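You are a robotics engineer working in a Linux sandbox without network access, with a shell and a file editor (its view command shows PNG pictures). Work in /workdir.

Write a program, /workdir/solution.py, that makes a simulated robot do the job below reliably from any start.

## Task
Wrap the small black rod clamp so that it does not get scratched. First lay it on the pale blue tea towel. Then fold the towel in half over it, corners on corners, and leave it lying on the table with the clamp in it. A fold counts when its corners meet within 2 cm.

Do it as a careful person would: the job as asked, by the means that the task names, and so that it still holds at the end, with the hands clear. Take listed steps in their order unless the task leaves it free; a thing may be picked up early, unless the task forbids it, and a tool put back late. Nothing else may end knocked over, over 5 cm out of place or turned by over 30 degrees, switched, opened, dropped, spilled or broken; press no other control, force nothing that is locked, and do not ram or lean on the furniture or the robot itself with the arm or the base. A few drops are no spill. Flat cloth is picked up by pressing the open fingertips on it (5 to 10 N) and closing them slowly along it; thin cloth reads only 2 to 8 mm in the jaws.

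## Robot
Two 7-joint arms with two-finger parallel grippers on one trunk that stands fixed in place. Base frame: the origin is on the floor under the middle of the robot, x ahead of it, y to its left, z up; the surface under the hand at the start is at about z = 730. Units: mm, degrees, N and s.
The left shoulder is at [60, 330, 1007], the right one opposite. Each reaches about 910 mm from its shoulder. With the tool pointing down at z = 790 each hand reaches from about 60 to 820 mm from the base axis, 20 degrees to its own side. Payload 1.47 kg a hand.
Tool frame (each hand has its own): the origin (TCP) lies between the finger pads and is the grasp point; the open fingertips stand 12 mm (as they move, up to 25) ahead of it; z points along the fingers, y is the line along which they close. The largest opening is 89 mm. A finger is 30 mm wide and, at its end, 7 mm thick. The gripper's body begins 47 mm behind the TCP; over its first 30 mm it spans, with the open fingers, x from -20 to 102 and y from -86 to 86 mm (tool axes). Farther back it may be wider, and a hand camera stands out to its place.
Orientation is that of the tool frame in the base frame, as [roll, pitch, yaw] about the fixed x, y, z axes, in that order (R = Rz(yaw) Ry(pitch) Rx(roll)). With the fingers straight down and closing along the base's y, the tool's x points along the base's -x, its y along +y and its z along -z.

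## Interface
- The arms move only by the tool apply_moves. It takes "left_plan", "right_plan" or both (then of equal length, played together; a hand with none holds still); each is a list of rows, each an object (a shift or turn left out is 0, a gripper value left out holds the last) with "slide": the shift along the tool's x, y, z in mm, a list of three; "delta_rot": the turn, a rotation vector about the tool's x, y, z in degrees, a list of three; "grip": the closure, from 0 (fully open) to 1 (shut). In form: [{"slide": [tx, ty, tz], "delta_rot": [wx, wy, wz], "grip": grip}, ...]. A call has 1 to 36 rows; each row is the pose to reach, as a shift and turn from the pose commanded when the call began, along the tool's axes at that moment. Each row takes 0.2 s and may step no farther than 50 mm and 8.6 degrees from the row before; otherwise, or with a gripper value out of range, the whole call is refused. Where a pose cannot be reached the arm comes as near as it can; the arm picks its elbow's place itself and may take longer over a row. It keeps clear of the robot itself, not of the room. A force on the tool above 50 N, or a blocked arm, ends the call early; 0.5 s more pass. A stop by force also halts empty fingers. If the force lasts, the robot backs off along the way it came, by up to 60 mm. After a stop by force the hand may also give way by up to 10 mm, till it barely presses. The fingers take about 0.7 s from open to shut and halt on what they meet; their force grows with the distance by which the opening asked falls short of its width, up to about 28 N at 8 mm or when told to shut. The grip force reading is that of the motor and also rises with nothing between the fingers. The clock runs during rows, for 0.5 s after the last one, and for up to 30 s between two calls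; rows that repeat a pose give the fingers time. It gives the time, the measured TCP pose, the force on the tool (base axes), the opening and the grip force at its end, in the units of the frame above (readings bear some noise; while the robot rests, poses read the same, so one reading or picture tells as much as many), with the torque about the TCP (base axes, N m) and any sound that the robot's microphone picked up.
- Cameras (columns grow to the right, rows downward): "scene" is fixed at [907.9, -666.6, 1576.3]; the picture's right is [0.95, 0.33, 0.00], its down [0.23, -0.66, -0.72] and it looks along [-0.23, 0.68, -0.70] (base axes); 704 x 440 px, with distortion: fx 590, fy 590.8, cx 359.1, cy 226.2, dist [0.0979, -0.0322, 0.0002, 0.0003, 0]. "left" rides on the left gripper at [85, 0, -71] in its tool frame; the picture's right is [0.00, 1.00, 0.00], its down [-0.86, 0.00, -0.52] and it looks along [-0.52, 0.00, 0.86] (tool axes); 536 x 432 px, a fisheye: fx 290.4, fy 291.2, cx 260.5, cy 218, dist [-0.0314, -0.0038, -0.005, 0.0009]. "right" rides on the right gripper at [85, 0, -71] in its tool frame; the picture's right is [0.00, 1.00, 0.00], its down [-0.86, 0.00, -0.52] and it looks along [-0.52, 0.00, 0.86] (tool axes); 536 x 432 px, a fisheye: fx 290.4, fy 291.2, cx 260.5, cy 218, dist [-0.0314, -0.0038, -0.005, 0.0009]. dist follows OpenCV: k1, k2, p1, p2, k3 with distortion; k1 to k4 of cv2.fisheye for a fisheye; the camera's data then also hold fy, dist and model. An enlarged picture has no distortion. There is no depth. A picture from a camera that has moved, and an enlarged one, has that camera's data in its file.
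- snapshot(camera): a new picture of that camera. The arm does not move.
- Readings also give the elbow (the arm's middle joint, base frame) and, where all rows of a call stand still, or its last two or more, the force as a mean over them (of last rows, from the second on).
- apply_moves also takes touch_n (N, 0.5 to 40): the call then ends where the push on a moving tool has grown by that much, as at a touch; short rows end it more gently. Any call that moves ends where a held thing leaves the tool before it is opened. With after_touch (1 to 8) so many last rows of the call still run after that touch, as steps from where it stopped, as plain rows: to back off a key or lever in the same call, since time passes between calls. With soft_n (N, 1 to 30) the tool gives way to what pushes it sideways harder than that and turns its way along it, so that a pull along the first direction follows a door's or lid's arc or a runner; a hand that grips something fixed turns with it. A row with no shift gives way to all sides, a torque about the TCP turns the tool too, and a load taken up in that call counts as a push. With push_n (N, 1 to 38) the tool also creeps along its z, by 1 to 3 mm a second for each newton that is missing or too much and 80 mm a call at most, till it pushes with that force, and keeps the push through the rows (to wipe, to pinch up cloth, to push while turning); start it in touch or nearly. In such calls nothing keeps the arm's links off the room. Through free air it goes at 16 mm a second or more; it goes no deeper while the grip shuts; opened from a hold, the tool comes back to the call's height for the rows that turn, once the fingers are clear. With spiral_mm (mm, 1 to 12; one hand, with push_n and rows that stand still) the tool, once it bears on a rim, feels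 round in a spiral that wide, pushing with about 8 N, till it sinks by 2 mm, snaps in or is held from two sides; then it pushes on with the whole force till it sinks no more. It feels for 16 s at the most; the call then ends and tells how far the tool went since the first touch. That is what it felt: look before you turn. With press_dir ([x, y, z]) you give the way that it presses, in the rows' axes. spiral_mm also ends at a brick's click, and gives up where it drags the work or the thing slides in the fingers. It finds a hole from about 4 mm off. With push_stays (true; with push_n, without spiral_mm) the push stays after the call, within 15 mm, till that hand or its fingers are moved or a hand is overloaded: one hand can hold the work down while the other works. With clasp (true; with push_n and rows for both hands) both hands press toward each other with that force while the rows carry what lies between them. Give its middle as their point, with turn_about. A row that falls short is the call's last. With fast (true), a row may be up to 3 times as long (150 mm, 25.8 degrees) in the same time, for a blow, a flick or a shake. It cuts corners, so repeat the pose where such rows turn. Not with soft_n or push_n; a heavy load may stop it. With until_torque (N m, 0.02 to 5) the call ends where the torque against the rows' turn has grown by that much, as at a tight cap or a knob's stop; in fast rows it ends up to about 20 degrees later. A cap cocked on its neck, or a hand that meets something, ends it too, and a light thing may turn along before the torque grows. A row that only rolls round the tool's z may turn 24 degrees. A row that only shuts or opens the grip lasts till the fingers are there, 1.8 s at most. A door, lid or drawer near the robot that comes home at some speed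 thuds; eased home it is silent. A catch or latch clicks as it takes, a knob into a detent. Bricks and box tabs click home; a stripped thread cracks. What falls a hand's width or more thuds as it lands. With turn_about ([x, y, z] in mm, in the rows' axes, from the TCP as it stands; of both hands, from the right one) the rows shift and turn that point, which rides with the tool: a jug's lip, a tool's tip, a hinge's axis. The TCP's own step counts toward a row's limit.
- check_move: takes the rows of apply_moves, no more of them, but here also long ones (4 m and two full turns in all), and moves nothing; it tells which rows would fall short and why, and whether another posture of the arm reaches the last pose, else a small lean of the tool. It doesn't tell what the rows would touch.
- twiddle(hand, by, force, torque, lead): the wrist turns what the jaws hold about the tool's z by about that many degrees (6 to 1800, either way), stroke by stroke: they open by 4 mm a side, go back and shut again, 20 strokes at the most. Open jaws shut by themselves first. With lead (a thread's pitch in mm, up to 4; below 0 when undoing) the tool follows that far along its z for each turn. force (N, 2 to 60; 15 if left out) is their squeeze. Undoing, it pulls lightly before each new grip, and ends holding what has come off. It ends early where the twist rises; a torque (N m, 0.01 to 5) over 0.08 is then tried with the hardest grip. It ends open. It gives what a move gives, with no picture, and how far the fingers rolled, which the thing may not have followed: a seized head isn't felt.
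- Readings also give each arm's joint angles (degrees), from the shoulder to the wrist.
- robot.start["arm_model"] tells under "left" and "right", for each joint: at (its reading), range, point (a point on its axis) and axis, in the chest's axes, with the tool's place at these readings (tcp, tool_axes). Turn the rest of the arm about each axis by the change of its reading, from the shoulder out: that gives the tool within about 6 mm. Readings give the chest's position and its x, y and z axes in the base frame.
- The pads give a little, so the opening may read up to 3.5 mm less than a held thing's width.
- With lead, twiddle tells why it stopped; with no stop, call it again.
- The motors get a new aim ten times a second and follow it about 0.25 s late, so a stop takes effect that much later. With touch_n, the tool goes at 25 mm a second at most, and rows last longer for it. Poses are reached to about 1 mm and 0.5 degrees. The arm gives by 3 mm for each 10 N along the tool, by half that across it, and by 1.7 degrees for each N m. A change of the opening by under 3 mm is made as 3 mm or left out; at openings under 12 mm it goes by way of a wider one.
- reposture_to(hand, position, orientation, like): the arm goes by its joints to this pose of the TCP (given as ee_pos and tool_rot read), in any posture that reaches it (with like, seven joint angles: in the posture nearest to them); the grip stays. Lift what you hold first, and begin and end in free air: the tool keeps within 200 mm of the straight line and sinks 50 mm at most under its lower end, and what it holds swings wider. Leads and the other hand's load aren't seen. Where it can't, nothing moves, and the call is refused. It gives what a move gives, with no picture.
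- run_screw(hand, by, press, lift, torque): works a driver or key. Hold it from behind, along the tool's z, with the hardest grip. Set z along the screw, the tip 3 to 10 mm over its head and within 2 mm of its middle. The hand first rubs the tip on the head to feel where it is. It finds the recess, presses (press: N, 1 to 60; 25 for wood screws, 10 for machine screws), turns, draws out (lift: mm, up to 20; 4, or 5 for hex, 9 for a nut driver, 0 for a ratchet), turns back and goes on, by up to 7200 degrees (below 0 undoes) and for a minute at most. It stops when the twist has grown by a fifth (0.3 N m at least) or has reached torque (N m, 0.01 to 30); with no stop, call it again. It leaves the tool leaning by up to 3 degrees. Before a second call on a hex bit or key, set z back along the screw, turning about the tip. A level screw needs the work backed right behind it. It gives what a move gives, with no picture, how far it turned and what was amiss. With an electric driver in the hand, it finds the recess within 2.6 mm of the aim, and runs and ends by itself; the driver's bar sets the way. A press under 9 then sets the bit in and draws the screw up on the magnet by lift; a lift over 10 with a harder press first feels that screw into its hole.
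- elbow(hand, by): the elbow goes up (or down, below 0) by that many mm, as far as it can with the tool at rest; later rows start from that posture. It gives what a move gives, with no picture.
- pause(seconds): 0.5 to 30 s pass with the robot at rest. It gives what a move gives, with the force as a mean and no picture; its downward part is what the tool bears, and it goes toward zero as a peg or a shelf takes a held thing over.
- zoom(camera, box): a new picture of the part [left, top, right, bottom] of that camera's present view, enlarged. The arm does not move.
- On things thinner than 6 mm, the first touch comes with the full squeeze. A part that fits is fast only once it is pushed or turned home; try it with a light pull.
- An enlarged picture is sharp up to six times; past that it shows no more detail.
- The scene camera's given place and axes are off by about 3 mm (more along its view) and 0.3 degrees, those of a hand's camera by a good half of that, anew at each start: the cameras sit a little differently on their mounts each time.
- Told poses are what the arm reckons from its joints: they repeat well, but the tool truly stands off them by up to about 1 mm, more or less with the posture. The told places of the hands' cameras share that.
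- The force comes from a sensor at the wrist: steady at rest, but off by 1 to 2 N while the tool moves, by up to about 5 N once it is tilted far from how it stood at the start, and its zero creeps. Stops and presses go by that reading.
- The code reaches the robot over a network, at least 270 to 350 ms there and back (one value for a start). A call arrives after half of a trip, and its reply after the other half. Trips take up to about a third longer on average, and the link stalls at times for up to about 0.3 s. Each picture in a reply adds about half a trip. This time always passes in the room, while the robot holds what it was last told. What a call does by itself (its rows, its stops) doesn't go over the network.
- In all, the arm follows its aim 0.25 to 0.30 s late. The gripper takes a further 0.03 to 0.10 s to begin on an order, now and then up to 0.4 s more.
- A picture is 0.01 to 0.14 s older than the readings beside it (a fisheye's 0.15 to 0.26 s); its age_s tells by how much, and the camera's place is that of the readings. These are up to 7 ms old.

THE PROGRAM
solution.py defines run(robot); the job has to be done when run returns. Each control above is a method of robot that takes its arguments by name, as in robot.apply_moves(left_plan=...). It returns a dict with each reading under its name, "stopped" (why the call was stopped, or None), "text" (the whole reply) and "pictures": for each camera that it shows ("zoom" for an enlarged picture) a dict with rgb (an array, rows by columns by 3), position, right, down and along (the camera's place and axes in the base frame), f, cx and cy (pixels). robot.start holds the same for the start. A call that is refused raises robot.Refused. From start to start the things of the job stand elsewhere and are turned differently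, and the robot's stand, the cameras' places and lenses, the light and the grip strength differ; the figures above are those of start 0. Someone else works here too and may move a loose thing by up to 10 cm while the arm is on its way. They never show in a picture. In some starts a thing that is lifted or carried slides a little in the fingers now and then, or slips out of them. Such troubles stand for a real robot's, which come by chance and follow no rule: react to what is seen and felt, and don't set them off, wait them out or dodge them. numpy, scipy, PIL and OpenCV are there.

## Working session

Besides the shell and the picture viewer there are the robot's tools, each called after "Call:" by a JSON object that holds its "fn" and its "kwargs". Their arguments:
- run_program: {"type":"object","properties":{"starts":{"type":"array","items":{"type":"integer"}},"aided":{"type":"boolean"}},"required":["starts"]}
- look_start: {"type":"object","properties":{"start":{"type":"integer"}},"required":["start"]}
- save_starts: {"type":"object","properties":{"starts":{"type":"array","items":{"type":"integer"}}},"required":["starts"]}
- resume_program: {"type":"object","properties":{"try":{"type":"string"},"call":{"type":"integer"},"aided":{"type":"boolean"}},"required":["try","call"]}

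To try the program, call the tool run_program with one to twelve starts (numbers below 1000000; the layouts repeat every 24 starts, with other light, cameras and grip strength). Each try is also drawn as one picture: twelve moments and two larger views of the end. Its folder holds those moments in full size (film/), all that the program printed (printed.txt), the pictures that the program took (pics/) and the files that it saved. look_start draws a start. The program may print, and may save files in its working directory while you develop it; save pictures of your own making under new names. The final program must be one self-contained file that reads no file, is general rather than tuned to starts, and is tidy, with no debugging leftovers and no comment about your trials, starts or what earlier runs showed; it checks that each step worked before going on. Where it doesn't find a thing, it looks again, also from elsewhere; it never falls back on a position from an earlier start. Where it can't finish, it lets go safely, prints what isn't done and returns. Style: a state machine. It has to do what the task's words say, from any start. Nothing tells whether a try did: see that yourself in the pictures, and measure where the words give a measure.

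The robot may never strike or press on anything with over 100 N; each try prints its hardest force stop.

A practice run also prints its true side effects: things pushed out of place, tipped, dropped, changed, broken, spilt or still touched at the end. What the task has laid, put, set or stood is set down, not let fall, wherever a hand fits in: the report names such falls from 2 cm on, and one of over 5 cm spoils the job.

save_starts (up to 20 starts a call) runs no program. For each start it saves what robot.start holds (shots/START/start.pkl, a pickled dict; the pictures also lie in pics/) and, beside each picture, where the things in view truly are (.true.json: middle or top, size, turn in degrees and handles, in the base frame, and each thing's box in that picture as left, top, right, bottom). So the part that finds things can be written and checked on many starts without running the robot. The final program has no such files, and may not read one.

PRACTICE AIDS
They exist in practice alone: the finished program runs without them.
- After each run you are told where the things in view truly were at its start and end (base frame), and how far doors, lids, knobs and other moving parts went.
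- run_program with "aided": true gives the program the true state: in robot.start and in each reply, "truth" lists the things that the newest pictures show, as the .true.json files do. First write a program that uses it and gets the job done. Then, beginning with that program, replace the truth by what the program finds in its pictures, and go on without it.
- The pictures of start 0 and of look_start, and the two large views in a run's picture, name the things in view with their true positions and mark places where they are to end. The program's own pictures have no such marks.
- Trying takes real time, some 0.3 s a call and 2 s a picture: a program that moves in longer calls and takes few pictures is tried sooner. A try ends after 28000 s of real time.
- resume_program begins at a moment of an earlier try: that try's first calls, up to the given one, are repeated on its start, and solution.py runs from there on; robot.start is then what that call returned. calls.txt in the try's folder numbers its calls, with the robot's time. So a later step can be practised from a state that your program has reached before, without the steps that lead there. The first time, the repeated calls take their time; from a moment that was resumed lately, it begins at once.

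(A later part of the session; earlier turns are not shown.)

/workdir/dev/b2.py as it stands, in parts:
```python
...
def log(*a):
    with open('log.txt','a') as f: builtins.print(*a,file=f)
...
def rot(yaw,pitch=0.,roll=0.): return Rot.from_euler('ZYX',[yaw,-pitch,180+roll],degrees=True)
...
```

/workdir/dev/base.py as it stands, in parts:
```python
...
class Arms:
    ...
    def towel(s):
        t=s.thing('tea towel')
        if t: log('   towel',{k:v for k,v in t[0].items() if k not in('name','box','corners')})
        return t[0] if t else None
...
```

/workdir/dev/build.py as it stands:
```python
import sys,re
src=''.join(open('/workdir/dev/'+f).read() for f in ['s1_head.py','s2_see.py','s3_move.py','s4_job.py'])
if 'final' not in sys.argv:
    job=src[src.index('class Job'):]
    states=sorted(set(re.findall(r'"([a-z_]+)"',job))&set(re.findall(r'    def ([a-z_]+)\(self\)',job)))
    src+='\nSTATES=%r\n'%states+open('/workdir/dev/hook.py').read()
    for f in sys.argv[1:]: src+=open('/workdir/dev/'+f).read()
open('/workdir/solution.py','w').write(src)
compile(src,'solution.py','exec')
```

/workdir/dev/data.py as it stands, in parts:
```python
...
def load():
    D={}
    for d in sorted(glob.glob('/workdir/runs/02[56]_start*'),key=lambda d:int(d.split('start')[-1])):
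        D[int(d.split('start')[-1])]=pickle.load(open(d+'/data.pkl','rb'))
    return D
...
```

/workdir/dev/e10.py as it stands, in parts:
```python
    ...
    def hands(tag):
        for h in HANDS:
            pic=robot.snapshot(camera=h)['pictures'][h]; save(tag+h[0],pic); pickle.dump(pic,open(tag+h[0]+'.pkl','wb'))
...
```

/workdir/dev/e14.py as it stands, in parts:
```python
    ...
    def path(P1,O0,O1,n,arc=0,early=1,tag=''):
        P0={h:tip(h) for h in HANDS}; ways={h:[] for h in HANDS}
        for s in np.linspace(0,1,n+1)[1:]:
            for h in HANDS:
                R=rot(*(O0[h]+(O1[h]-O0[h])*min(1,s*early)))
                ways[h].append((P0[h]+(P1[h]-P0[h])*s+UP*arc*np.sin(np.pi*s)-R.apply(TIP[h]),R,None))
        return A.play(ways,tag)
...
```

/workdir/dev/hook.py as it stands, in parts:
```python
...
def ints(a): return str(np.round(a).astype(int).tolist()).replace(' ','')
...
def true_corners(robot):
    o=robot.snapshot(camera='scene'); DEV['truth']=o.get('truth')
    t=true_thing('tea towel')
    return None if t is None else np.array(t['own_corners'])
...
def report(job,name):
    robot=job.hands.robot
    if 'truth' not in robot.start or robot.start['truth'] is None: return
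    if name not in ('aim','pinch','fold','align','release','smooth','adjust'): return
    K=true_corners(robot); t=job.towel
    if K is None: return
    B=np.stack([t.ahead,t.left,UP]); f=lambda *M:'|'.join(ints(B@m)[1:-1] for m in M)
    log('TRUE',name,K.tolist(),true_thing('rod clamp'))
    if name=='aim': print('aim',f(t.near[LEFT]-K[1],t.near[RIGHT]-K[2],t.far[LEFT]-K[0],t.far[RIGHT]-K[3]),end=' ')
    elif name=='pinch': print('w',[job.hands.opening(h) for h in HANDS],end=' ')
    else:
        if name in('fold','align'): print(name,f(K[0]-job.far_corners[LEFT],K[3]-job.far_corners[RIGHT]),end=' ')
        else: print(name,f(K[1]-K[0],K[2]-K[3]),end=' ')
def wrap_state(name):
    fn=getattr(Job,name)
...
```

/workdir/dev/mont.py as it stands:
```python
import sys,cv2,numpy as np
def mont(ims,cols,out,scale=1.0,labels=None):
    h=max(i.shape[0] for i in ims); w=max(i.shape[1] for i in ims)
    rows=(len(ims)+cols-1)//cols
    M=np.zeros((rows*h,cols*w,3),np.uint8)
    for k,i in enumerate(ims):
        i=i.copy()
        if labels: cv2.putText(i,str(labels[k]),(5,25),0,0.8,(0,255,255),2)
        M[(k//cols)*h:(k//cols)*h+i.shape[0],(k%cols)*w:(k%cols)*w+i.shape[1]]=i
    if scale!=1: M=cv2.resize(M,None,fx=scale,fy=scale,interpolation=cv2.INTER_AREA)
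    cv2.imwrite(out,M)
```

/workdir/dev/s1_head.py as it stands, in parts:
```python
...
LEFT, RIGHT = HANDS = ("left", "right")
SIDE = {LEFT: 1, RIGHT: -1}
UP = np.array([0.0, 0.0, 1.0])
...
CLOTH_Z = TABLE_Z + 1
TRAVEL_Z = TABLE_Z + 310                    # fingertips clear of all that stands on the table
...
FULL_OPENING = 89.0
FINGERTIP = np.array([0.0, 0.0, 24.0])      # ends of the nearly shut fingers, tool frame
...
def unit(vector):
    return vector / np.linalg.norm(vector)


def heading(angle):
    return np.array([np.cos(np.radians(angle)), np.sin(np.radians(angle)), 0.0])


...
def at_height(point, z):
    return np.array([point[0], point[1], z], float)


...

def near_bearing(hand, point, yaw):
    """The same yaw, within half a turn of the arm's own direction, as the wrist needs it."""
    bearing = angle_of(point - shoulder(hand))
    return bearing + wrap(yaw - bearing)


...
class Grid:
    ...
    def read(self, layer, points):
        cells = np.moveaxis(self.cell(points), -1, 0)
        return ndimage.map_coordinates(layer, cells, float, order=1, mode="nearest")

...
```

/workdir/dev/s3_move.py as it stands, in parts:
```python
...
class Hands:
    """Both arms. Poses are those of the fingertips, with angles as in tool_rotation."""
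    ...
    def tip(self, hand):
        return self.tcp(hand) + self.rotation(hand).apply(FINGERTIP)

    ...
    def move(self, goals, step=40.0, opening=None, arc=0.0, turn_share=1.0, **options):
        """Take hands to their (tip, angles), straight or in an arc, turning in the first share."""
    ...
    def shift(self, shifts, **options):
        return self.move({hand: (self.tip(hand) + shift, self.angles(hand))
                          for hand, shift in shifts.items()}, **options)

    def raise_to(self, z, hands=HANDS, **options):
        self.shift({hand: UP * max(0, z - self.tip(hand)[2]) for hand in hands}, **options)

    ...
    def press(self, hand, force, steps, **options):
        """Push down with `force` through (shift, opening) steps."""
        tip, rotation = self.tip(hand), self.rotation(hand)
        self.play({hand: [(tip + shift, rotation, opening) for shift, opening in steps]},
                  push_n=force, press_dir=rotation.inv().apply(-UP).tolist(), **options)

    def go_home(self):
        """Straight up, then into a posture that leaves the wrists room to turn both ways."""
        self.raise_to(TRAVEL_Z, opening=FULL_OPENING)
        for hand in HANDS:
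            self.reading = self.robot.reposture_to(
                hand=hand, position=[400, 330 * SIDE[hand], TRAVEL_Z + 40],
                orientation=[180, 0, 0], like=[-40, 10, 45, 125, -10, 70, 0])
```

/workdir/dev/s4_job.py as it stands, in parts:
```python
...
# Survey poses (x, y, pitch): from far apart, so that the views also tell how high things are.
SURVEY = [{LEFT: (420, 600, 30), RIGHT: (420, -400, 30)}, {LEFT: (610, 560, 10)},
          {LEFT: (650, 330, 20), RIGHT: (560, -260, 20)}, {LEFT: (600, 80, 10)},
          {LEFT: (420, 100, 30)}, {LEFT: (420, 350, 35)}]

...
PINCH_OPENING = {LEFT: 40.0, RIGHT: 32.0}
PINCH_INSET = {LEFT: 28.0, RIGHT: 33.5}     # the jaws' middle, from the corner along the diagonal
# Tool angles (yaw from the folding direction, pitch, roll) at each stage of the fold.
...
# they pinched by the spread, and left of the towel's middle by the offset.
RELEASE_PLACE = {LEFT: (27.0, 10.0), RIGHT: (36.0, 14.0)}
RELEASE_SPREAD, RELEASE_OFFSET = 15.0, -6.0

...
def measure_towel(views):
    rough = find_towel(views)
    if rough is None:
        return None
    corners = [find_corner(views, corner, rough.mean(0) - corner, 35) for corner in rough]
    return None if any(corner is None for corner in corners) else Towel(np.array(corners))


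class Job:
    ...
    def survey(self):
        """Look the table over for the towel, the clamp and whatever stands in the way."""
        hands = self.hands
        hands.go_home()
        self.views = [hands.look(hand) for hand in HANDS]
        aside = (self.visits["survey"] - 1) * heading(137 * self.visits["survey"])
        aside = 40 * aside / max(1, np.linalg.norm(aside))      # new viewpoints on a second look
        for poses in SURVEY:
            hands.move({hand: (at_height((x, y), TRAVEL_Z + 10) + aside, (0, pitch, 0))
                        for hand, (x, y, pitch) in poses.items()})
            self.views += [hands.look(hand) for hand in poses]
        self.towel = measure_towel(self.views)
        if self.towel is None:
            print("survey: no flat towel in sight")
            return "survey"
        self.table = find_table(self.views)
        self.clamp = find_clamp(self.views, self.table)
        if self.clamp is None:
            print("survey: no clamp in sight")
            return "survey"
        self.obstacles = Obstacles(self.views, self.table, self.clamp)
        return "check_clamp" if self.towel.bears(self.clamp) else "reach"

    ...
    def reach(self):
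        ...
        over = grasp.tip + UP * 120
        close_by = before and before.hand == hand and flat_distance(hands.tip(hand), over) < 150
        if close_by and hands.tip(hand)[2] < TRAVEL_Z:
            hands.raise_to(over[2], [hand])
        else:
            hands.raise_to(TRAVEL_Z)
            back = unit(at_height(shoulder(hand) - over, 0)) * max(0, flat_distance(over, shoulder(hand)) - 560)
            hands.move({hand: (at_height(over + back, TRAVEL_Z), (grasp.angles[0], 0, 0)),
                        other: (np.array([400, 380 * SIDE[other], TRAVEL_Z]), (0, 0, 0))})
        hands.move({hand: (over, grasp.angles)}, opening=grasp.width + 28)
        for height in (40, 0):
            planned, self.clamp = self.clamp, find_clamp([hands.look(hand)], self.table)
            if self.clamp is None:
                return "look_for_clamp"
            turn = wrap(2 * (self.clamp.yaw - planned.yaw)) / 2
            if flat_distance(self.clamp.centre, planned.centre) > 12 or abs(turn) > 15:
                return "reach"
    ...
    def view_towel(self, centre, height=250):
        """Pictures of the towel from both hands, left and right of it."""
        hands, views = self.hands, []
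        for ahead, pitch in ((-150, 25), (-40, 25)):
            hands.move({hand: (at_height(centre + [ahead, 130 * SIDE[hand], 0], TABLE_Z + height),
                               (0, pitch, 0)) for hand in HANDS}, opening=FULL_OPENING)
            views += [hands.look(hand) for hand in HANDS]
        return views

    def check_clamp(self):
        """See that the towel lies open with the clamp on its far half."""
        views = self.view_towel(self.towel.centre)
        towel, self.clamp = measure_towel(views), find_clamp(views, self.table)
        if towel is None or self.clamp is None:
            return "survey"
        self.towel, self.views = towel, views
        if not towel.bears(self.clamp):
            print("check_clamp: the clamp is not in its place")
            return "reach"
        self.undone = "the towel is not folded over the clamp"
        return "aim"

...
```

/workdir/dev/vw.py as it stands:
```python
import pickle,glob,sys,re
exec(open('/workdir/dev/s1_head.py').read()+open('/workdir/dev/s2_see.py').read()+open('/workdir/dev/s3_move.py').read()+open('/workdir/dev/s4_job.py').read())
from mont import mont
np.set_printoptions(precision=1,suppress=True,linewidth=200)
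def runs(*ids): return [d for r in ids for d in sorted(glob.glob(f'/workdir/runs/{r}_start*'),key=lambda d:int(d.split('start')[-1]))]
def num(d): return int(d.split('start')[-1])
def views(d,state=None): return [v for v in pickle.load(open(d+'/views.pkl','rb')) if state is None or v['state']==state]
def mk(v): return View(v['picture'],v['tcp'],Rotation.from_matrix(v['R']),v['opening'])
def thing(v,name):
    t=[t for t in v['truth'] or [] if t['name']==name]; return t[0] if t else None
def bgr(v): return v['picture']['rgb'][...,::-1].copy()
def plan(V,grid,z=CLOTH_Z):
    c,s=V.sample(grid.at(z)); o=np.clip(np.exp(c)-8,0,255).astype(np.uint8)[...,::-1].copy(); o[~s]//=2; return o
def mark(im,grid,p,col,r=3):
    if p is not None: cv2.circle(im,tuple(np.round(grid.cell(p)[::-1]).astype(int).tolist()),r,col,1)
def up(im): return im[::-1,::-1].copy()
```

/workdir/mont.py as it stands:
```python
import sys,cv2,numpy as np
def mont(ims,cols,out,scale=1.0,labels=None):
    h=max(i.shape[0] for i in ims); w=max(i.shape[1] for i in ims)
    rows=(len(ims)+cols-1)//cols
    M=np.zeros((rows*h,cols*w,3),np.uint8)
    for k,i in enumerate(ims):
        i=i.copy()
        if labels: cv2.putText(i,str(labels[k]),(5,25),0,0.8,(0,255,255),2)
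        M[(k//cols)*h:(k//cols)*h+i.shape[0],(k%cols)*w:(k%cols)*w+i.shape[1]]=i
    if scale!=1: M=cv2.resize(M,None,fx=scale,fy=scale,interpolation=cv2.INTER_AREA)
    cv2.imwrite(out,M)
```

```bash
cd /workdir/dev && cat > ends.py <<'EOF'
from vw import *
ims=[];lab=[]
for d in runs(*sys.argv[1].split(',')):
    if len(sys.argv)>2 and str(num(d)) not in sys.argv[2].split(','): continue
    vs=views(d,'align')[-2:]+views(d,'inspect')[:2]
    for v in vs: ims.append(bgr(v)[20:370,60:476]); lab.append(f"{num(d)} {v['state'][:2]} {v['hand']}")
mont(ims,4,'../v/a.png',1,lab)
EOF
python3 ends.py 028; for k in 8 11 20 21; do grep -A40 'STATE pinch' ../runs/028_start$k/log.txt | grep -A12 'STATE fold' | grep -v play | cut -c1-150; done
```

```text
STATE fold
       left [469.1  99.8 775.1] [-103,0,0] err 1.1 F [0.1, -0.2, 0.4] w 2.2 27.7 [136,-68,-94,122,-73,75,-28] st 395
       right [ 494.6 -143.   776.1] [32,0,0] err 1.2 F [0.3, 0.2, -0.5] w 1.5 24.0 [18,16,6,127,-3,37,-7] st 401
       left [365.7  83.3 775. ] [-104,0,0] err 0.8 F [0.1, 0.0, 0.5] w 2.2 27.5 [133,-66,-90,138,-73,73,-15] st 321
       right [ 390.9 -159.5  775.5] [32,0,0] err 1.0 F [-0.1, 0.3, -0.1] w 1.5 24.3 [19,0,8,149,0,31,-5] st 299
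       left [563.4 123.5 760. ] [-36,0,-35] err 1.2 F [0.1, 0.2, -0.6] w 2.2 27.3 [137,-81,-102,92,-45,73,2] st 525
       right [ 578.5 -133.1  763.5] [-36,-32,0] err 0.6 F [-0.1, 0.0, 0.6] w 1.5 24.4 [9,48,2,78,22,78,38] st 574
TRUE fold [[616.0, 158.0, 731.0], [559.0, 112.0, 759.0], [574.0, -131.0, 792.0], [644.0, -145.0, 731.0]] {'name': 'rod clamp', 'centre': [545.0, 1.0, 
STATE align
STATE fold
       left [519.1  49.8 776. ] [-104,0,0] err 0.2 F [-0.4, -0.3, -0.4] w 2.4 20.4 [152,-58,-107,107,-62,67,-35] st 464
       right [ 543.5 -193.7  776. ] [32,0,0] err 1.0 F [0.5, 0.6, 0.2] w 2.4 17.6 [5,21,11,120,-6,40,-12] st 429
       left [371.2  25.4 775.5] [-104,0,0] err 0.5 F [-0.3, -0.4, -0.1] w 2.4 20.4 [147,-51,-99,131,-62,60,-17] st 362
       right [ 395.  -217.6  776. ] [32,0,0] err 0.7 F [0.2, 0.8, 0.0] w 2.4 17.7 [5,-3,14,152,2,31,-15] st 280
       left [566.1  63.9 758.5] [-36,0,-35] err 0.5 F [-0.7, -1.5, 0.0] w 2.4 20.8 [148,-71,-113,89,-32,65,-1] st 540
       right [ 583.7 -193.9  762.4] [-36,-32,0] err 1.1 F [0.4, 1.6, 0.6] w 2.4 17.0 [0,48,7,78,16,79,36] st 574
TRUE fold [[623.0, 100.0, 731.0], [559.0, 52.0, 756.0], [583.0, -193.0, 786.0], [649.0, -202.0, 731.0]] {'name': 'rod clamp', 'centre': [549.0, -55.0,
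STATE align
STATE fold
       left [419.9   0.  776.5] [-104,0,0] err 0.8 F [0.3, -0.2, -0.4] w 2.8 5.0 [53,18,-11,124,5,38,-65] st 414
       right [ 444.4 -242.4  776.4] [32,0,0] err 0.6 F [-0.1, 0.2, 0.0] w 1.6 26.9 [6,4,7,144,-1,32,-19] st 320
       left [366.2  -9.4 776.3] [-104,0,0] err 0.7 F [0.1, -0.1, -0.1] w 2.8 4.9 [57,13,-9,131,3,36,-58] st 383
       right [ 389.8 -251.7  776.6] [33,0,0] err 0.5 F [0.1, 0.3, 0.2] w 1.6 27.1 [6,-6,7,156,2,30,-20] st 265
       left [564.7  32.2 758.2] [-36,0,-35] err 0.8 F [-0.1, -0.3, 0.7] w 2.8 4.1 [27,46,-12,86,46,70,-43] st 545
       right [ 581.1 -224.9  762.3] [-36,-32,0] err 0.8 F [0.1, 0.2, 0.2] w 1.6 27.0 [0,47,3,80,17,80,31] st 571
TRUE fold [[618.0, 61.0, 731.0], [558.0, 20.0, 756.0], [578.0, -223.0, 790.0], [643.0, -241.0, 731.0]] {'name': 'rod clamp', 'centre': [543.0, -100.0,
STATE align
STATE fold
       left [420.6  50.4 776.4] [-104,0,0] err 0.6 F [0.9, -1.0, -0.5] w 2.4 23.1 [158,-26,-120,129,-35,42,-41] st 382
       right [ 443.  -192.3  775.3] [32,0,0] err 0.9 F [0.3, 1.2, -0.3] w 1.9 24.0 [10,6,9,142,-1,32,-12] st 333
       left [366.4  41.6 777.2] [-104,0,0] err 0.8 F [0.5, -0.6, -0.6] w 2.4 22.7 [155,-20,-113,137,-31,38,-38] st 347
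       right [ 389.5 -200.9  776. ] [32,0,0] err 1.1 F [0.2, 0.9, 0.1] w 1.9 24.3 [11,-3,10,153,2,30,-12] st 279
       left [561.   83.  757.6] [-36,0,-35] err 2.0 F [0.0, -2.2, -0.6] w 2.4 22.6 [157,-54,-133,93,-5,59,-18] st 530
       right [ 579.6 -173.8  761.5] [-36,-32,0] err 1.9 F [0.7, 3.5, 0.0] w 2.4 24.7 [4,48,4,79,18,79,36] st 573
TRUE fold [[620.0, 112.0, 731.0], [555.0, 71.0, 752.0], [576.0, -171.0, 791.0], [643.0, -189.0, 731.0]] {'name': 'rod clamp', 'centre': [543.0, -43.0,
STATE align
```

View /workdir/v/a.png

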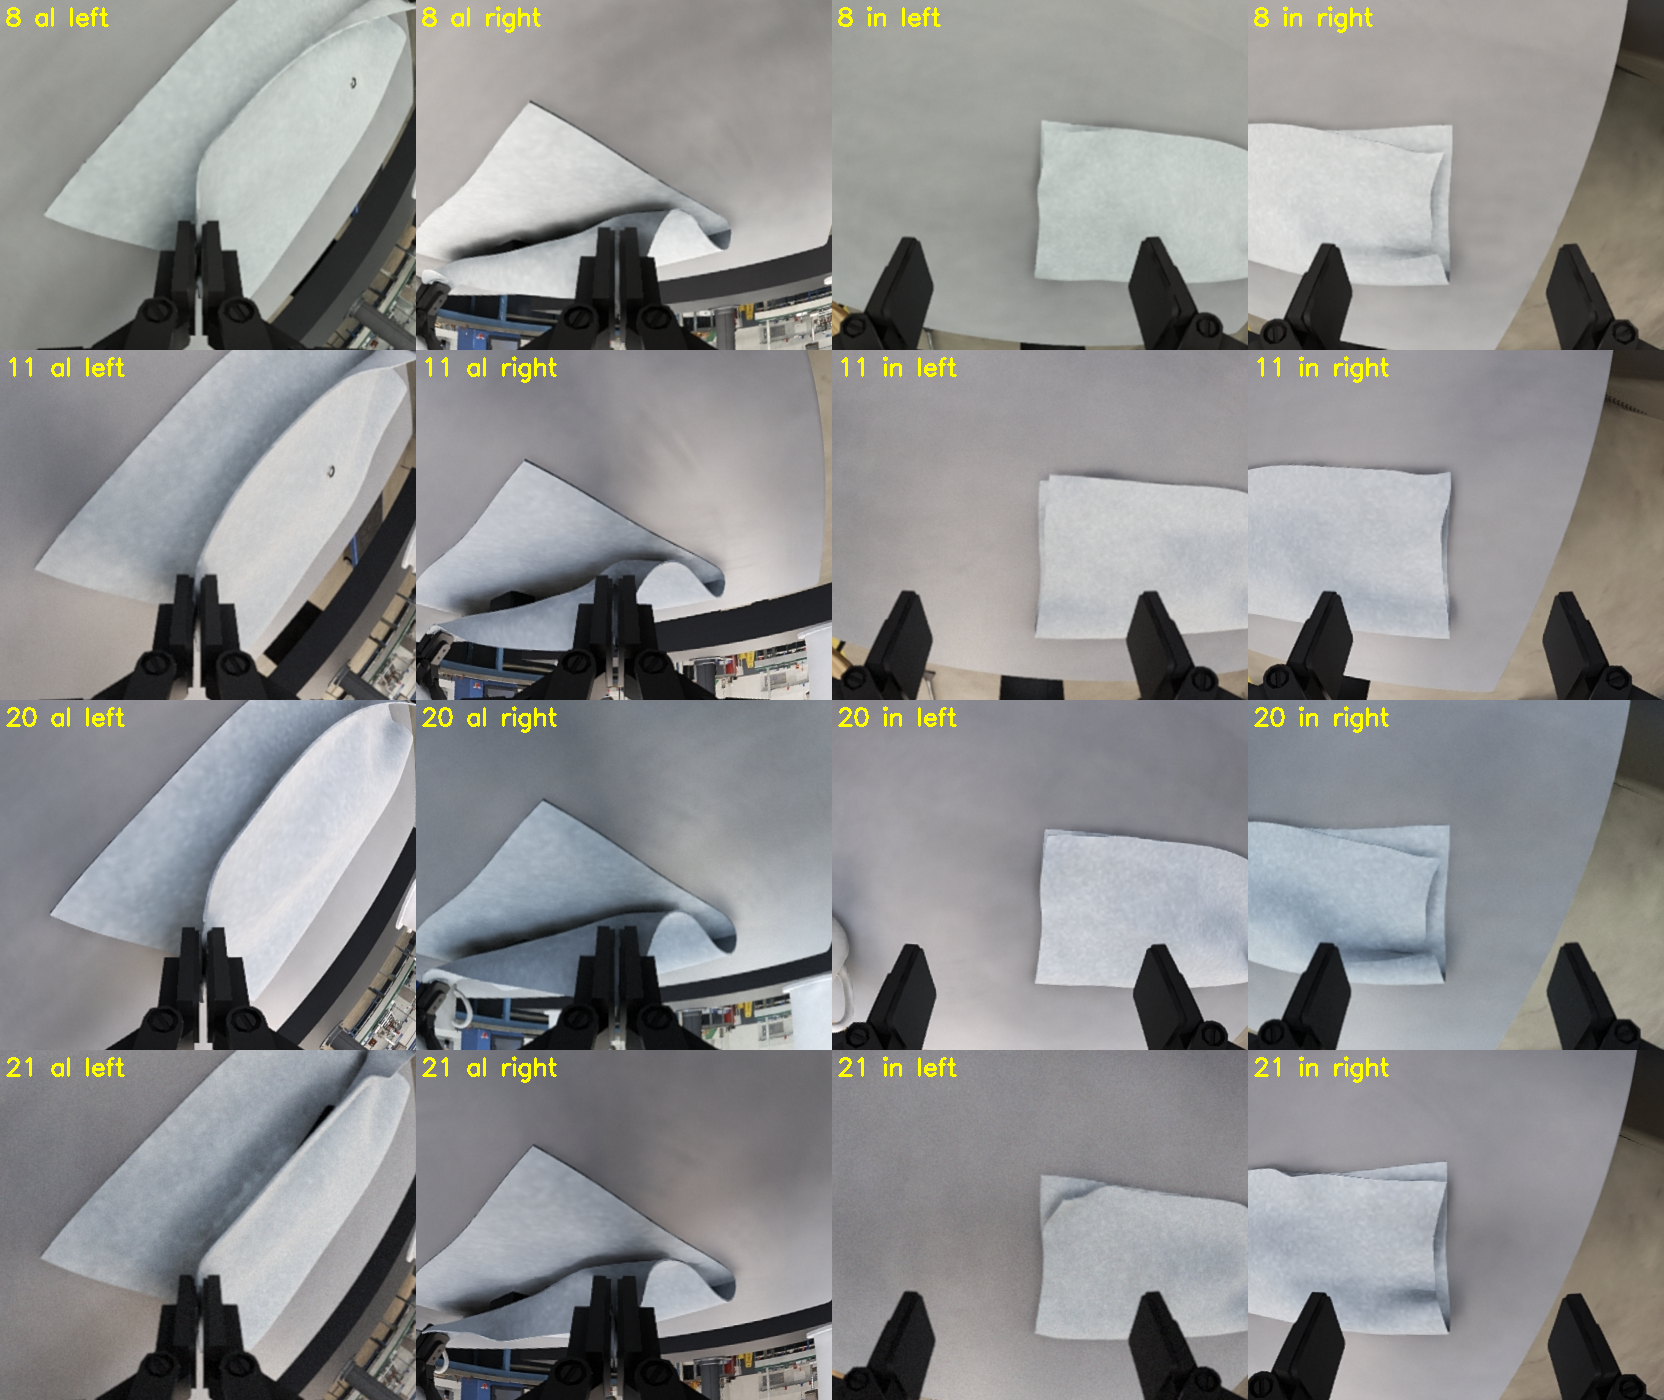

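```bash
cd /workdir && cat runs/023_start*/printed.txt | cut -c1-220; echo; python3 - <<'EOF'
import re,glob,numpy as np,json
np.set_printoptions(precision=0,suppress=True,linewidth=200)
import sys; sys.path.insert(0,'dev')
from b2 import rot
u=np.array([np.cos(.1676),np.sin(.1676),0]); v=np.array([-u[1],u[0],0]); B=np.stack([u,v,[0,0,1]])
for d in sorted(glob.glob('runs/023_*')):
    t=open(d+'/log.txt').read()
    m=list(re.finditer(r'carry t.*\n +left (\[.*?\]) (\[.*?\]) F (\[.*?\]).*\n +right (\[.*?\]) (\[.*?\]) F (\[.*?\])',t))
    if not m: continue
    m=m[-1]; L=np.array(eval(m[1]))+rot(*eval(m[2])).apply([0,0,24]); R=np.array(eval(m[4]))+rot(*eval(m[5])).apply([0,0,24])
    K=np.array(re.findall(r'-?\d+\.?\d*',t[m.end():].split('corners')[1].split('bottom')[0]),float).reshape(4,3)
    print(d[-7:],'tipL',B@(L-K[0]),'tipR',B@(R-K[3]),'cornerR-tip',B@(K[2]-R),'cornerL-tip',B@(K[1]-L),'span',((L-R)@v).round(),'F',m[6])
for d in sorted(glob.glob('runs/028_*')):
    t=open(d+'/log.txt').read().split('STATE align')[1]
    L=np.array(re.search(r'left \[(.*?)\]',t)[1].split(),float); R=np.array(re.search(r'right \[(.*?)\]',t)[1].split(),float)
    K=np.array(eval(re.search(r'TRUE align (\[\[.*?\]\])',t)[1]))
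    print(d[-7:],'tipL',B@(L-K[0]),'tipR',B@(R-K[3]),'cornerR-tip',B@(K[2]-R),'cornerL-tip',B@(K[1]-L),'span',((L-R)@v).round(),'F',re.search(r'right .*F (\[.*?\])',t)[1])
EOF
```

```text
{} [2.3, 2.0] moved 28,-29,-1|8,6,15 T 3 held -38,-36,9|-33,17,37 FOLD -24,-25,25|12,9,7 br -4,-5,1|18,9,0 tent -1,-3,0|18,9,0 END -1,-3,2|17,10,0
{'mode': 'h', 'dl': 55} [2.9, 2.0] moved 29,-29,-1|3,1,9 T 2 held -43,-31,9|-29,23,37 FOLD -31,-21,23|-2,11,18 regrip 2.0 up -36,-25,68|2,7,8 down -7,-6,26|2,7,8 END -4,-2,7|3,7,8
{'mode': 'h', 'dl': 45} STOP over goal stopped in row 7 (left hand): the held thing left the tool; the comman
[2.3, 1.9] moved 29,-29,-1|7,6,16 T 1 held -40,-36,9|-36,15,35 FOLD -25,-32,26|1,0,3 regrip 1.9 up -30,-38,72|9,-1,0 down -5,-5,27|11,3,0 END -1,-3,8|11,3,0
{'dl': 8} [2.8, 2.4] moved 29,-29,-1|7,6,15 T 2 held -39,-36,9|-35,17,36 FOLD -25,-25,26|8,6,4 br -3,-5,1|13,7,1 tent -1,-3,1|13,7,1 END -3,-6,11|12,7,0
{'mode': 'h', 'dl': 65} [2.4, 1.9] moved 28,-29,-1|7,5,15 T 4 held -40,-34,9|-35,18,40 FOLD -29,-20,24|11,8,3 regrip 1.9 up -32,-26,67|14,8,0 down -4,-7,26|14,7,0 END 1,-4,2|14,7,0
{'dl': 21} STOP over goal stopped in row 1 (left hand): the held thing left the tool; the comman
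STOP lift stopped in row 4 (left hand): the held thing left the tool; the comman
[2.4, 2.0] moved 29,-28,-1|6,7,17 T 2 held -38,-33,10|-31,22,38 FOLD -24,-23,24|1,4,0 br -6,-7,1|8,3,0 tent -7,-8,0|7,2,0 END -4,-4,2|6,1,0
{'dl': 18, 'back': 1} STOP lift stopped in row 4 (left hand): the held thing left the tool; the comman
[2.8, 2.5] moved 29,-28,-1|9,7,15 T 1 held -37,-35,7|-37,14,37 FOLD -20,-26,25|3,2,4 br -1,-6,1|8,1,1 tent 0,-4,0|8,1,1 END -1,-6,3|7,1,0
{'dl': 14, 'pn': 3, 'so': 15} [2.4, 2.0] moved 29,-29,-1|7,8,15 T 3 held -41,-34,8|-36,18,36 FOLD -28,-23,24|12,10,2 br -7,-3,1|18,11,0 tent -5,0,1|18,11,0 END -4,0,2|18,11,0

_start0 tipL [-30.4 -26.5  10.3] tipR [-32.3  16.2  14.1] cornerR-tip [-0.4  0.5 22.9] cornerL-tip [-7.1 -9.7 -1.3] span 258.0 F [-0.4, 2.7, 0.4]
start17 tipL [-36.4 -21.9  10.4] tipR [-24.6  19.6  13.1] cornerR-tip [-4.   3.4 23.9] cornerL-tip [-6.5 -9.4 -1.4] span 260.0 F [-0.3, 2.3, 0.0]
start18 tipL [-31.9 -26.    9.6] tipR [-34.5  15.1  12.6] cornerR-tip [-1.5  0.2 22.4] cornerL-tip [-8.7 -9.8 -0.6] span 257.0 F [-1.2, 1.0, 0.4]
_start2 tipL [-31.1 -25.6   9.5] tipR [-34.   16.2  13.9] cornerR-tip [-0.7  0.8 22.1] cornerL-tip [ -7.4 -10.4  -0.5] span 259.0 F [-0.6, 1.9, 0.2]
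start21 tipL [-32.9 -24.3   9. ] tipR [-33.5  17.   14.9] cornerR-tip [-1.9  1.1 25.1] cornerL-tip [-7.3 -9.4 -0. ] span 257.0 F [0.1, 3.5, 0.2]
_start3 tipL [-31.6 -23.7  10.8] tipR [-28.4  19.8  13.7] cornerR-tip [-2.3  2.6 24.3] cornerL-tip [-6.5 -9.4 -0.8] span 258.0 F [0.7, 1.6, -0.5]
_start6 tipL [-29.2 -26.3   9.7] tipR [-36.9  14.4  14.2] cornerR-tip [-0.2  0.  22.8] cornerL-tip [-8.2 -9.  -2.7] span 259.0 F [-1.5, 1.4, 0.1]
_start7 tipL [-32.  -24.1   9.9] tipR [-34.2  15.9  14.2] cornerR-tip [-2.3  2.4 21.8] cornerL-tip [-9.2 -9.5 -1.9] span 258.0 F [0.6, 3.1, 0.8]
start11 tipL [-30.2 -25.5  10.4] tipR [-34.2  19.7  13.8] cornerR-tip [-0.9  0.5 24.2] cornerL-tip [ -8.4 -10.6  -3.4] span 257.0 F [0.0, 1.2, 0.8]
start20 tipL [-28.9 -25.1  10.4] tipR [-33.7  21.6  14. ] cornerR-tip [-3.6  4.  29. ] cornerL-tip [ -8.5 -10.1  -3.4] span 256.0 F [0.0, 0.1, 0.1]
start21 tipL [-30.  -22.7  10. ] tipR [-43.1  16.   15. ] cornerR-tip [-4.2  4.2 30. ] cornerL-tip [ -7.1 -10.6  -6. ] span 256.0 F [0.6, 3.5, 0.6]
_start8 tipL [-32.2 -26.8   9.5] tipR [-33.4  21.   13.4] cornerR-tip [-4.9  4.8 28.6] cornerL-tip [ -6.5 -10.3  -1.5] span 256.0 F [0.1, -0.5, 0.4]
```

```bash
cd /workdir && tail -22 runs/028_start20/calls.txt | cut -c1-150; cat > dev/x1.py <<'EOF'
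def run(robot):
    H=Hands(robot); K=true_corners(robot)
    u=heading(9.6); v=heading(99.6); B=np.stack([u,v,UP]); f=lambda *M:'|'.join(ints(B@m)[1:-1] for m in M)
    o=unit(u-v); ang=(9.6-45,0,0)
    for force,d in ((2,12*u),(4,12*u),(1,-8*v),(2,-12*u)):
        K0=true_corners(robot); P=at_height(K0[2]-o*32,CLOTH_Z)
        H.move({RIGHT:(P+UP*40,ang)},opening=0); H.move({RIGHT:(P+UP*4,ang)},step=10)
        H.press(RIGHT,force,[(0,None)]*4); z=H.tip(RIGHT)[2]; K1=true_corners(robot)
        H.press(RIGHT,force,[(d*s,None) for s in np.linspace(0,1,7)[1:]]); F=H.reading['right_force']
        H.shift({RIGHT:UP*40},step=10); K=true_corners(robot)
        print(force,f(d),'z',round(z,1),F,'press',f(K1[2]-K0[2]),'top',f(K[2]-K0[2]),'bottom',f(K[3]-K0[3]),'err',f(K[2]-K[3]))
EOF
python3 dev/build.py x1.py
```

```text
66 131.3 s snapshot
67 132.7 s apply_moves
68 134.3 s apply_moves
69 135.6 s apply_moves
70 138.1 s apply_moves
71 140.0 s apply_moves
72 141.8 s apply_moves
73 143.7 s apply_moves
74 145.7 s apply_moves
75 146.0 s snapshot
76 148.4 s apply_moves
77 148.7 s snapshot
78 149.2 s snapshot
79 151.5 s apply_moves
80 151.8 s snapshot
81 152.4 s snapshot
82 154.8 s apply_moves
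83 155.1 s snapshot
84 155.6 s snapshot
85 156.9 s apply_moves
86 158.8 s apply_moves
87 159.8 s apply_moves
```

Call:
{"fn": "resume_program", "kwargs": {"try": "028_start20", "call": 74, "aided": true}}

```text
start 20: the program ran to its end; ended at 185 s after 33 calls; force stops 0; side effects: none; picture: runs/029_start20/film.png
truly, at the start (base frame, mm): rod clamp middle [308.0, 137.0, 742.0], turned 114.0 degrees; tea towel middle [549.0, -101.0, 731.0], its own corners [[678.0, 79.0, 731.0], [380.0, 29.0, 731.0], [425.0, -272.0, 731.0], [723.0, -221.0, 731.0]], 100% lying open; tea table top top [665.0, 250.0, 730.0], turned -90.0 degrees; mug middle [470.0, 250.0, 777.0], turned -140.0 degrees; mug middle [650.0, 320.0, 777.0], turned -100.0 degrees; mug middle [500.0, 421.0, 777.0], turned 180.0 degrees; flask cup middle [850.0, 350.0, 962.0], turned -90.0 degrees; vacuum flask middle [850.0, 350.0, 856.0], turned -90.0 degrees
truly, at the end (base frame, mm): rod clamp middle [548.0, -104.0, 743.0], turned 100.0 degrees; tea towel middle [563.0, -104.0, 736.0], its own corners [[609.0, 54.0, 731.0], [606.0, 52.0, 733.0], [634.0, -240.0, 733.0], [654.0, -239.0, 731.0]], 51% lying open; tea table top top [665.0, 250.0, 730.0], turned -90.0 degrees; mug middle [470.0, 250.0, 777.0], turned -140.0 degrees; mug middle [650.0, 320.0, 777.0], turned -100.0 degrees; mug middle [500.0, 421.0, 777.0], turned 180.0 degrees; vacuum flask middle [850.0, 350.0, 856.0], turned -90.0 degrees; flask cup middle [850.0, 350.0, 962.0], turned -90.0 degrees
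truly, parts that move: kettle lid turns from 0 (shut) to 82 (open) degrees: -0 at the start, -0 to -0 on the way, -0 at the end; kettle switch turns from 0 (shut) to 14 (open) degrees: 0 at the start, 0 to 0 on the way, 0 at the end
2 12,0,0 z 733.5 [-1.1, 0.2, 2.1] press 3,0,-1 top 13,2,0 bottom 12,3,0 err -22,5,2
4 12,0,0 z 733.1 [-1.4, 0.0, 3.8] press 1,0,-1 top 12,2,0 bottom 12,4,0 err -21,3,2
1 0,-8,0 z 734.2 [-0.3, 1.1, 1.8] press 0,0,0 top 0,-7,0 bottom -1,-5,0 err -20,0,2
2 -12,0,0 z 733.6 [0.6, 0.3, 2.3] press 0,0,-1 top -10,0,0 bottom -11,-2,0 err -20,2,2
```

```bash
cd /workdir/dev && grep -v play ../runs/028_start8/log.txt | grep -v right | head -32 | cut -c1-140; python3 - <<'EOF'
s=open('s3_move.py').read()
i=s.index('    def go_home')
s=s[:i]+'''    def reposture(self):
        """Bring both arms home by their joints, where the wrists can turn both ways."""
        for hand in HANDS:
            self.reading = self.robot.reposture_to(
                hand=hand, position=(home(hand) + FINGERTIP).tolist(), orientation=[180, 0, 0],
                like=[-40, 10, 45, 125, -10, 70, 0])

    def go_home(self):
        self.raise_to(TRAVEL_Z)
        self.move({hand: (home(hand), (0, 0, 0)) for hand in HANDS}, opening=FULL_OPENING)
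        self.reposture()

'''
open('s3_move.py','w').write(s)
s=open('s1_head.py').read()
s=s.replace('''def near_bearing''','''def home(hand):
    return np.array([400.0, 330.0 * SIDE[hand], TRAVEL_Z + 15])


def near_bearing''')
open('s1_head.py','w').write(s)
s=open('s4_job.py').read()
s=s.replace('''        hands.go_home()
        self.views = [''','''        hands.raise_to(TRAVEL_Z, opening=FULL_OPENING)
        hands.reposture()
        self.views = [''')
s=s.replace('''SURVEY = [{LEFT: (420, 600, 30), RIGHT: (420, -400, 30)}, {LEFT: (610, 560, 10)},
          {LEFT: (650, 330, 20), RIGHT: (560, -260, 20)}, {LEFT: (600, 80, 10)},
          {LEFT: (420, 100, 30)}, {LEFT: (420, 350, 35)}]''','''SURVEY = [{LEFT: (440, 600, 28), RIGHT: (480, -400, 28)}, {LEFT: (610, 560, 10)},
          {LEFT: (650, 330, 20), RIGHT: (560, -260, 20)}, {LEFT: (600, 80, 10)},
          {LEFT: (450, 100, 28)}, {LEFT: (490, 350, 30)}]''')
s=s.replace('''        self.towel = measure_towel(self.views)
        if self.towel is None:''','''        hands.go_home()
        self.towel = measure_towel(self.views)
        if self.towel is None:''')
s=s.replace('''                        other: (np.array([400, 380 * SIDE[other], TRAVEL_Z]), (0, 0, 0))})''','''                        other: (home(other), (0, 0, 0))})''')
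s=s.replace('''        views = self.view_towel(self.towel.centre)
''','''        self.hands.go_home()
        views = self.view_towel(self.towel.centre)
''')
s=s.replace('for ahead, pitch in ((-150, 25), (-40, 25)):','for ahead, pitch in ((-110, 15), (-20, 25)):')
s=s.replace('PINCH_INSET = {LEFT: 28.0, RIGHT: 33.5}','PINCH_INSET = {LEFT: 27.0, RIGHT: 31.5}')
s=s.replace('RELEASE_PLACE = {LEFT: (27.0, 10.0), RIGHT: (36.0, 14.0)}\nRELEASE_SPREAD, RELEASE_OFFSET = 15.0, -6.0','RELEASE_PLACE = {LEFT: (28.0, 10.0), RIGHT: (35.0, 14.0)}\nRELEASE_SPREAD, RELEASE_OFFSET = 16.0, -6.0')
open('s4_job.py','w').write(s)
s=open('hook.py').read()
s=s.replace('''        else: print(name,f(K[1]-K[0],K[2]-K[3]),end=' ')''','''        else: print(name,f(K[1]-K[0],K[2]-K[3]),end=' ')
        if name=='align': print('held',f(job.hands.tip(RIGHT)-K[3],K[2]-job.hands.tip(RIGHT)),'T',round(job.hands.reading['right_force'][1]),end=' ')''')
s=s.replace('''def run(robot):
''','''def run(robot):
    k=IDS.get(tuple(round(float(x),1) for x in robot.start["pictures"]["scene"]["position"]))
    if VAR.get(k): print(VAR[k]); exec(VAR[k],globals())
''')
open('hook.py','w').write(s)
s=open('build.py').read()
s=s.replace("    src+='\\nSTATES","""    import glob,pickle,os
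    ids={tuple(round(float(x),1) for x in pickle.load(open(d+'/start.pkl','rb'))['pictures']['scene']['position']):int(os.path.basename(d)) for d in glob.glob('/workdir/shots/*')}
    src+='\\nIDS=%r\\n'%ids+open('/workdir/dev/var.py').read()
    src+='\\nSTATES""")
open('build.py','w').write(s)
EOF
cat > var.py <<'EOF'
VAR={0:'PINCH_INSET[RIGHT]=29',2:'PINCH_INSET[RIGHT]=29',3:'PINCH_INSET[RIGHT]=27',6:'PINCH_INSET[RIGHT]=34; RELEASE_SPREAD=20'}
EOF
python3 build.py
```

```text
STATE survey
       left [ 534.8  342.1 1040.5] [180,0,0] err 0.5 F [-0.2, 0.1, 0.1] w 88.8 0.0 [100,-37,-77,100,-36,90,-154] st 501
       left [ 418.9  600.7 1050.1] [0,30,0] err 1.4 F [0.1, -0.4, 0.9] w 88.8 0.0 [-17,-27,-26,133,11,50,-47] st 376
       left [ 609.8  559.5 1051.2] [0,10,0] err 1.3 F [-0.5, 0.5, 0.7] w 88.8 0.0 [-10,16,-17,83,9,73,-28] st 563
       left [ 648.9  329.4 1050.5] [0,20,0] err 1.3 F [-0.1, 0.1, 0.6] w 88.8 0.0 [6,4,-7,101,1,55,-1] st 506
       left [ 600.5   81.2 1048.2] [0,10,0] err 2.3 F [-0.3, 0.3, 0.7] w 88.8 0.1 [22,15,5,83,-6,73,29] st 562
       left [ 420.2  100.3 1050.1] [0,30,0] err 0.4 F [-0.5, 0.3, 0.7] w 88.8 0.1 [27,-31,13,138,-15,50,46] st 352
       left [ 420.5  348.8 1050.3] [0,35,0] err 1.4 F [0.0, 0.0, 1.2] w 88.8 0.1 [19,-57,-18,154,-24,48,14] st 266
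  clamp Clamp(centre=array([376.9, 387.7, 742. ]), yaw=np.float64(90.91698152120705), score=np.float64(0.7227094288673667))
STATE reach
       left [ 420.6  349.  1050.5] [0,35,0] err 0.2 F [-0.3, 0.4, 1.1] w 88.8 0.0 [18,-57,-18,155,-24,47,14] st 264
       left [ 376.4  388.9 1040.6] [-89,0,0] err 1.4 F [0.0, 0.2, 0.3] w 88.8 0.1 [53,-47,-42,127,-29,92,-68] st 391
       left [376.1 387.4 855.7] [-89,0,0] err 0.9 F [-0.4, 0.2, 0.2] w 52.2 0.1 [54,-45,-62,151,-44,63,-64] st 274
       left [372.9 382.4 776.1] [-91,0,0] err 0.4 F [0.1, 0.5, 0.3] w 52.2 0.1 [62,-36,-79,156,-52,46,-62] st 244
  grasp left [373.1 382.  736. ] [-90.8   0.    0. ] 24.0 -80.26064283758808
  clamp Clamp(centre=array([373.1, 382. , 742. ]), yaw=np.float64(89.22500467977667), score=np.float64(0.8384131421493796))
STATE pick_up
       left [373.9 382.  735.5] [-91,0,0] err 1.0 F [-0.3, -0.3, 0.1] w 52.2 0.1 [76,-30,-95,156,-57,36,-59] st 242
       left [373.8 382.3 735.4] [-91,0,0] err 0.3 F [-0.2, 0.2, 0.1] w 24.1 27.9 [76,-30,-95,156,-57,36,-59] st 242
STATE lay_down
       left [373.1 382.6 769.5] [-91,0,0] err 0.8 F [0.2, 0.3, -0.5] w 24.1 27.7 [64,-33,-81,156,-52,44,-62] st 244
       left [663.1  13.9 771.3] [-81,0,0] err 2.7 F [-0.3, 0.2, -0.5] w 24.1 28.1 [175,-75,-109,61,-68,81,-28] st 605
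       left [663.7  14.1 736.6] [-81,0,0] err 3.4 F [-0.2, -0.2, 0.9] w 24.1 27.7 [176,-78,-110,62,-70,78,-28] st 604
       left [663.7  14.4 736.3] [-81,0,0] err 0.4 F [0.0, 0.0, 0.2] w 42.5 0.0 [176,-78,-110,62,-70,78,-28] st 604
       left [662.7  14.8 776.3] [-81,0,0] err 1.1 F [0.0, 0.3, 0.1] w 42.5 0.0 [175,-75,-108,62,-68,82,-28] st 604
STATE check_clamp
       left [456.3 134.  981. ] [0,25,0] err 2.5 F [0.0, 0.5, 0.6] w 88.8 0.0 [103,-46,-55,136,-62,70,74] st 333
       left [564.2 136.8 979.7] [0,25,0] err 1.2 F [0.0, 0.5, 0.9] w 88.8 0.1 [117,-40,-76,120,-63,63,64] st 411
  clamp Clamp(centre=array([665.6,  20.8, 742. ]), yaw=np.float64(100.21737211319956), score=np.float64(0.7731172718266702))
STATE aim
       left [431.6 128.9 830.7] [55,0,0] err 0.7 F [0.0, 0.2, 0.2] w 88.8 0.0 [123,-35,-90,133,-44,56,115] st 361
       left [432.1 130.3 831.4] [-126,0,0] err 1.2 F [0.1, 0.0, 0.3] w 88.8 0.1 [125,-68,-82,130,-68,82,-50] st 358
```

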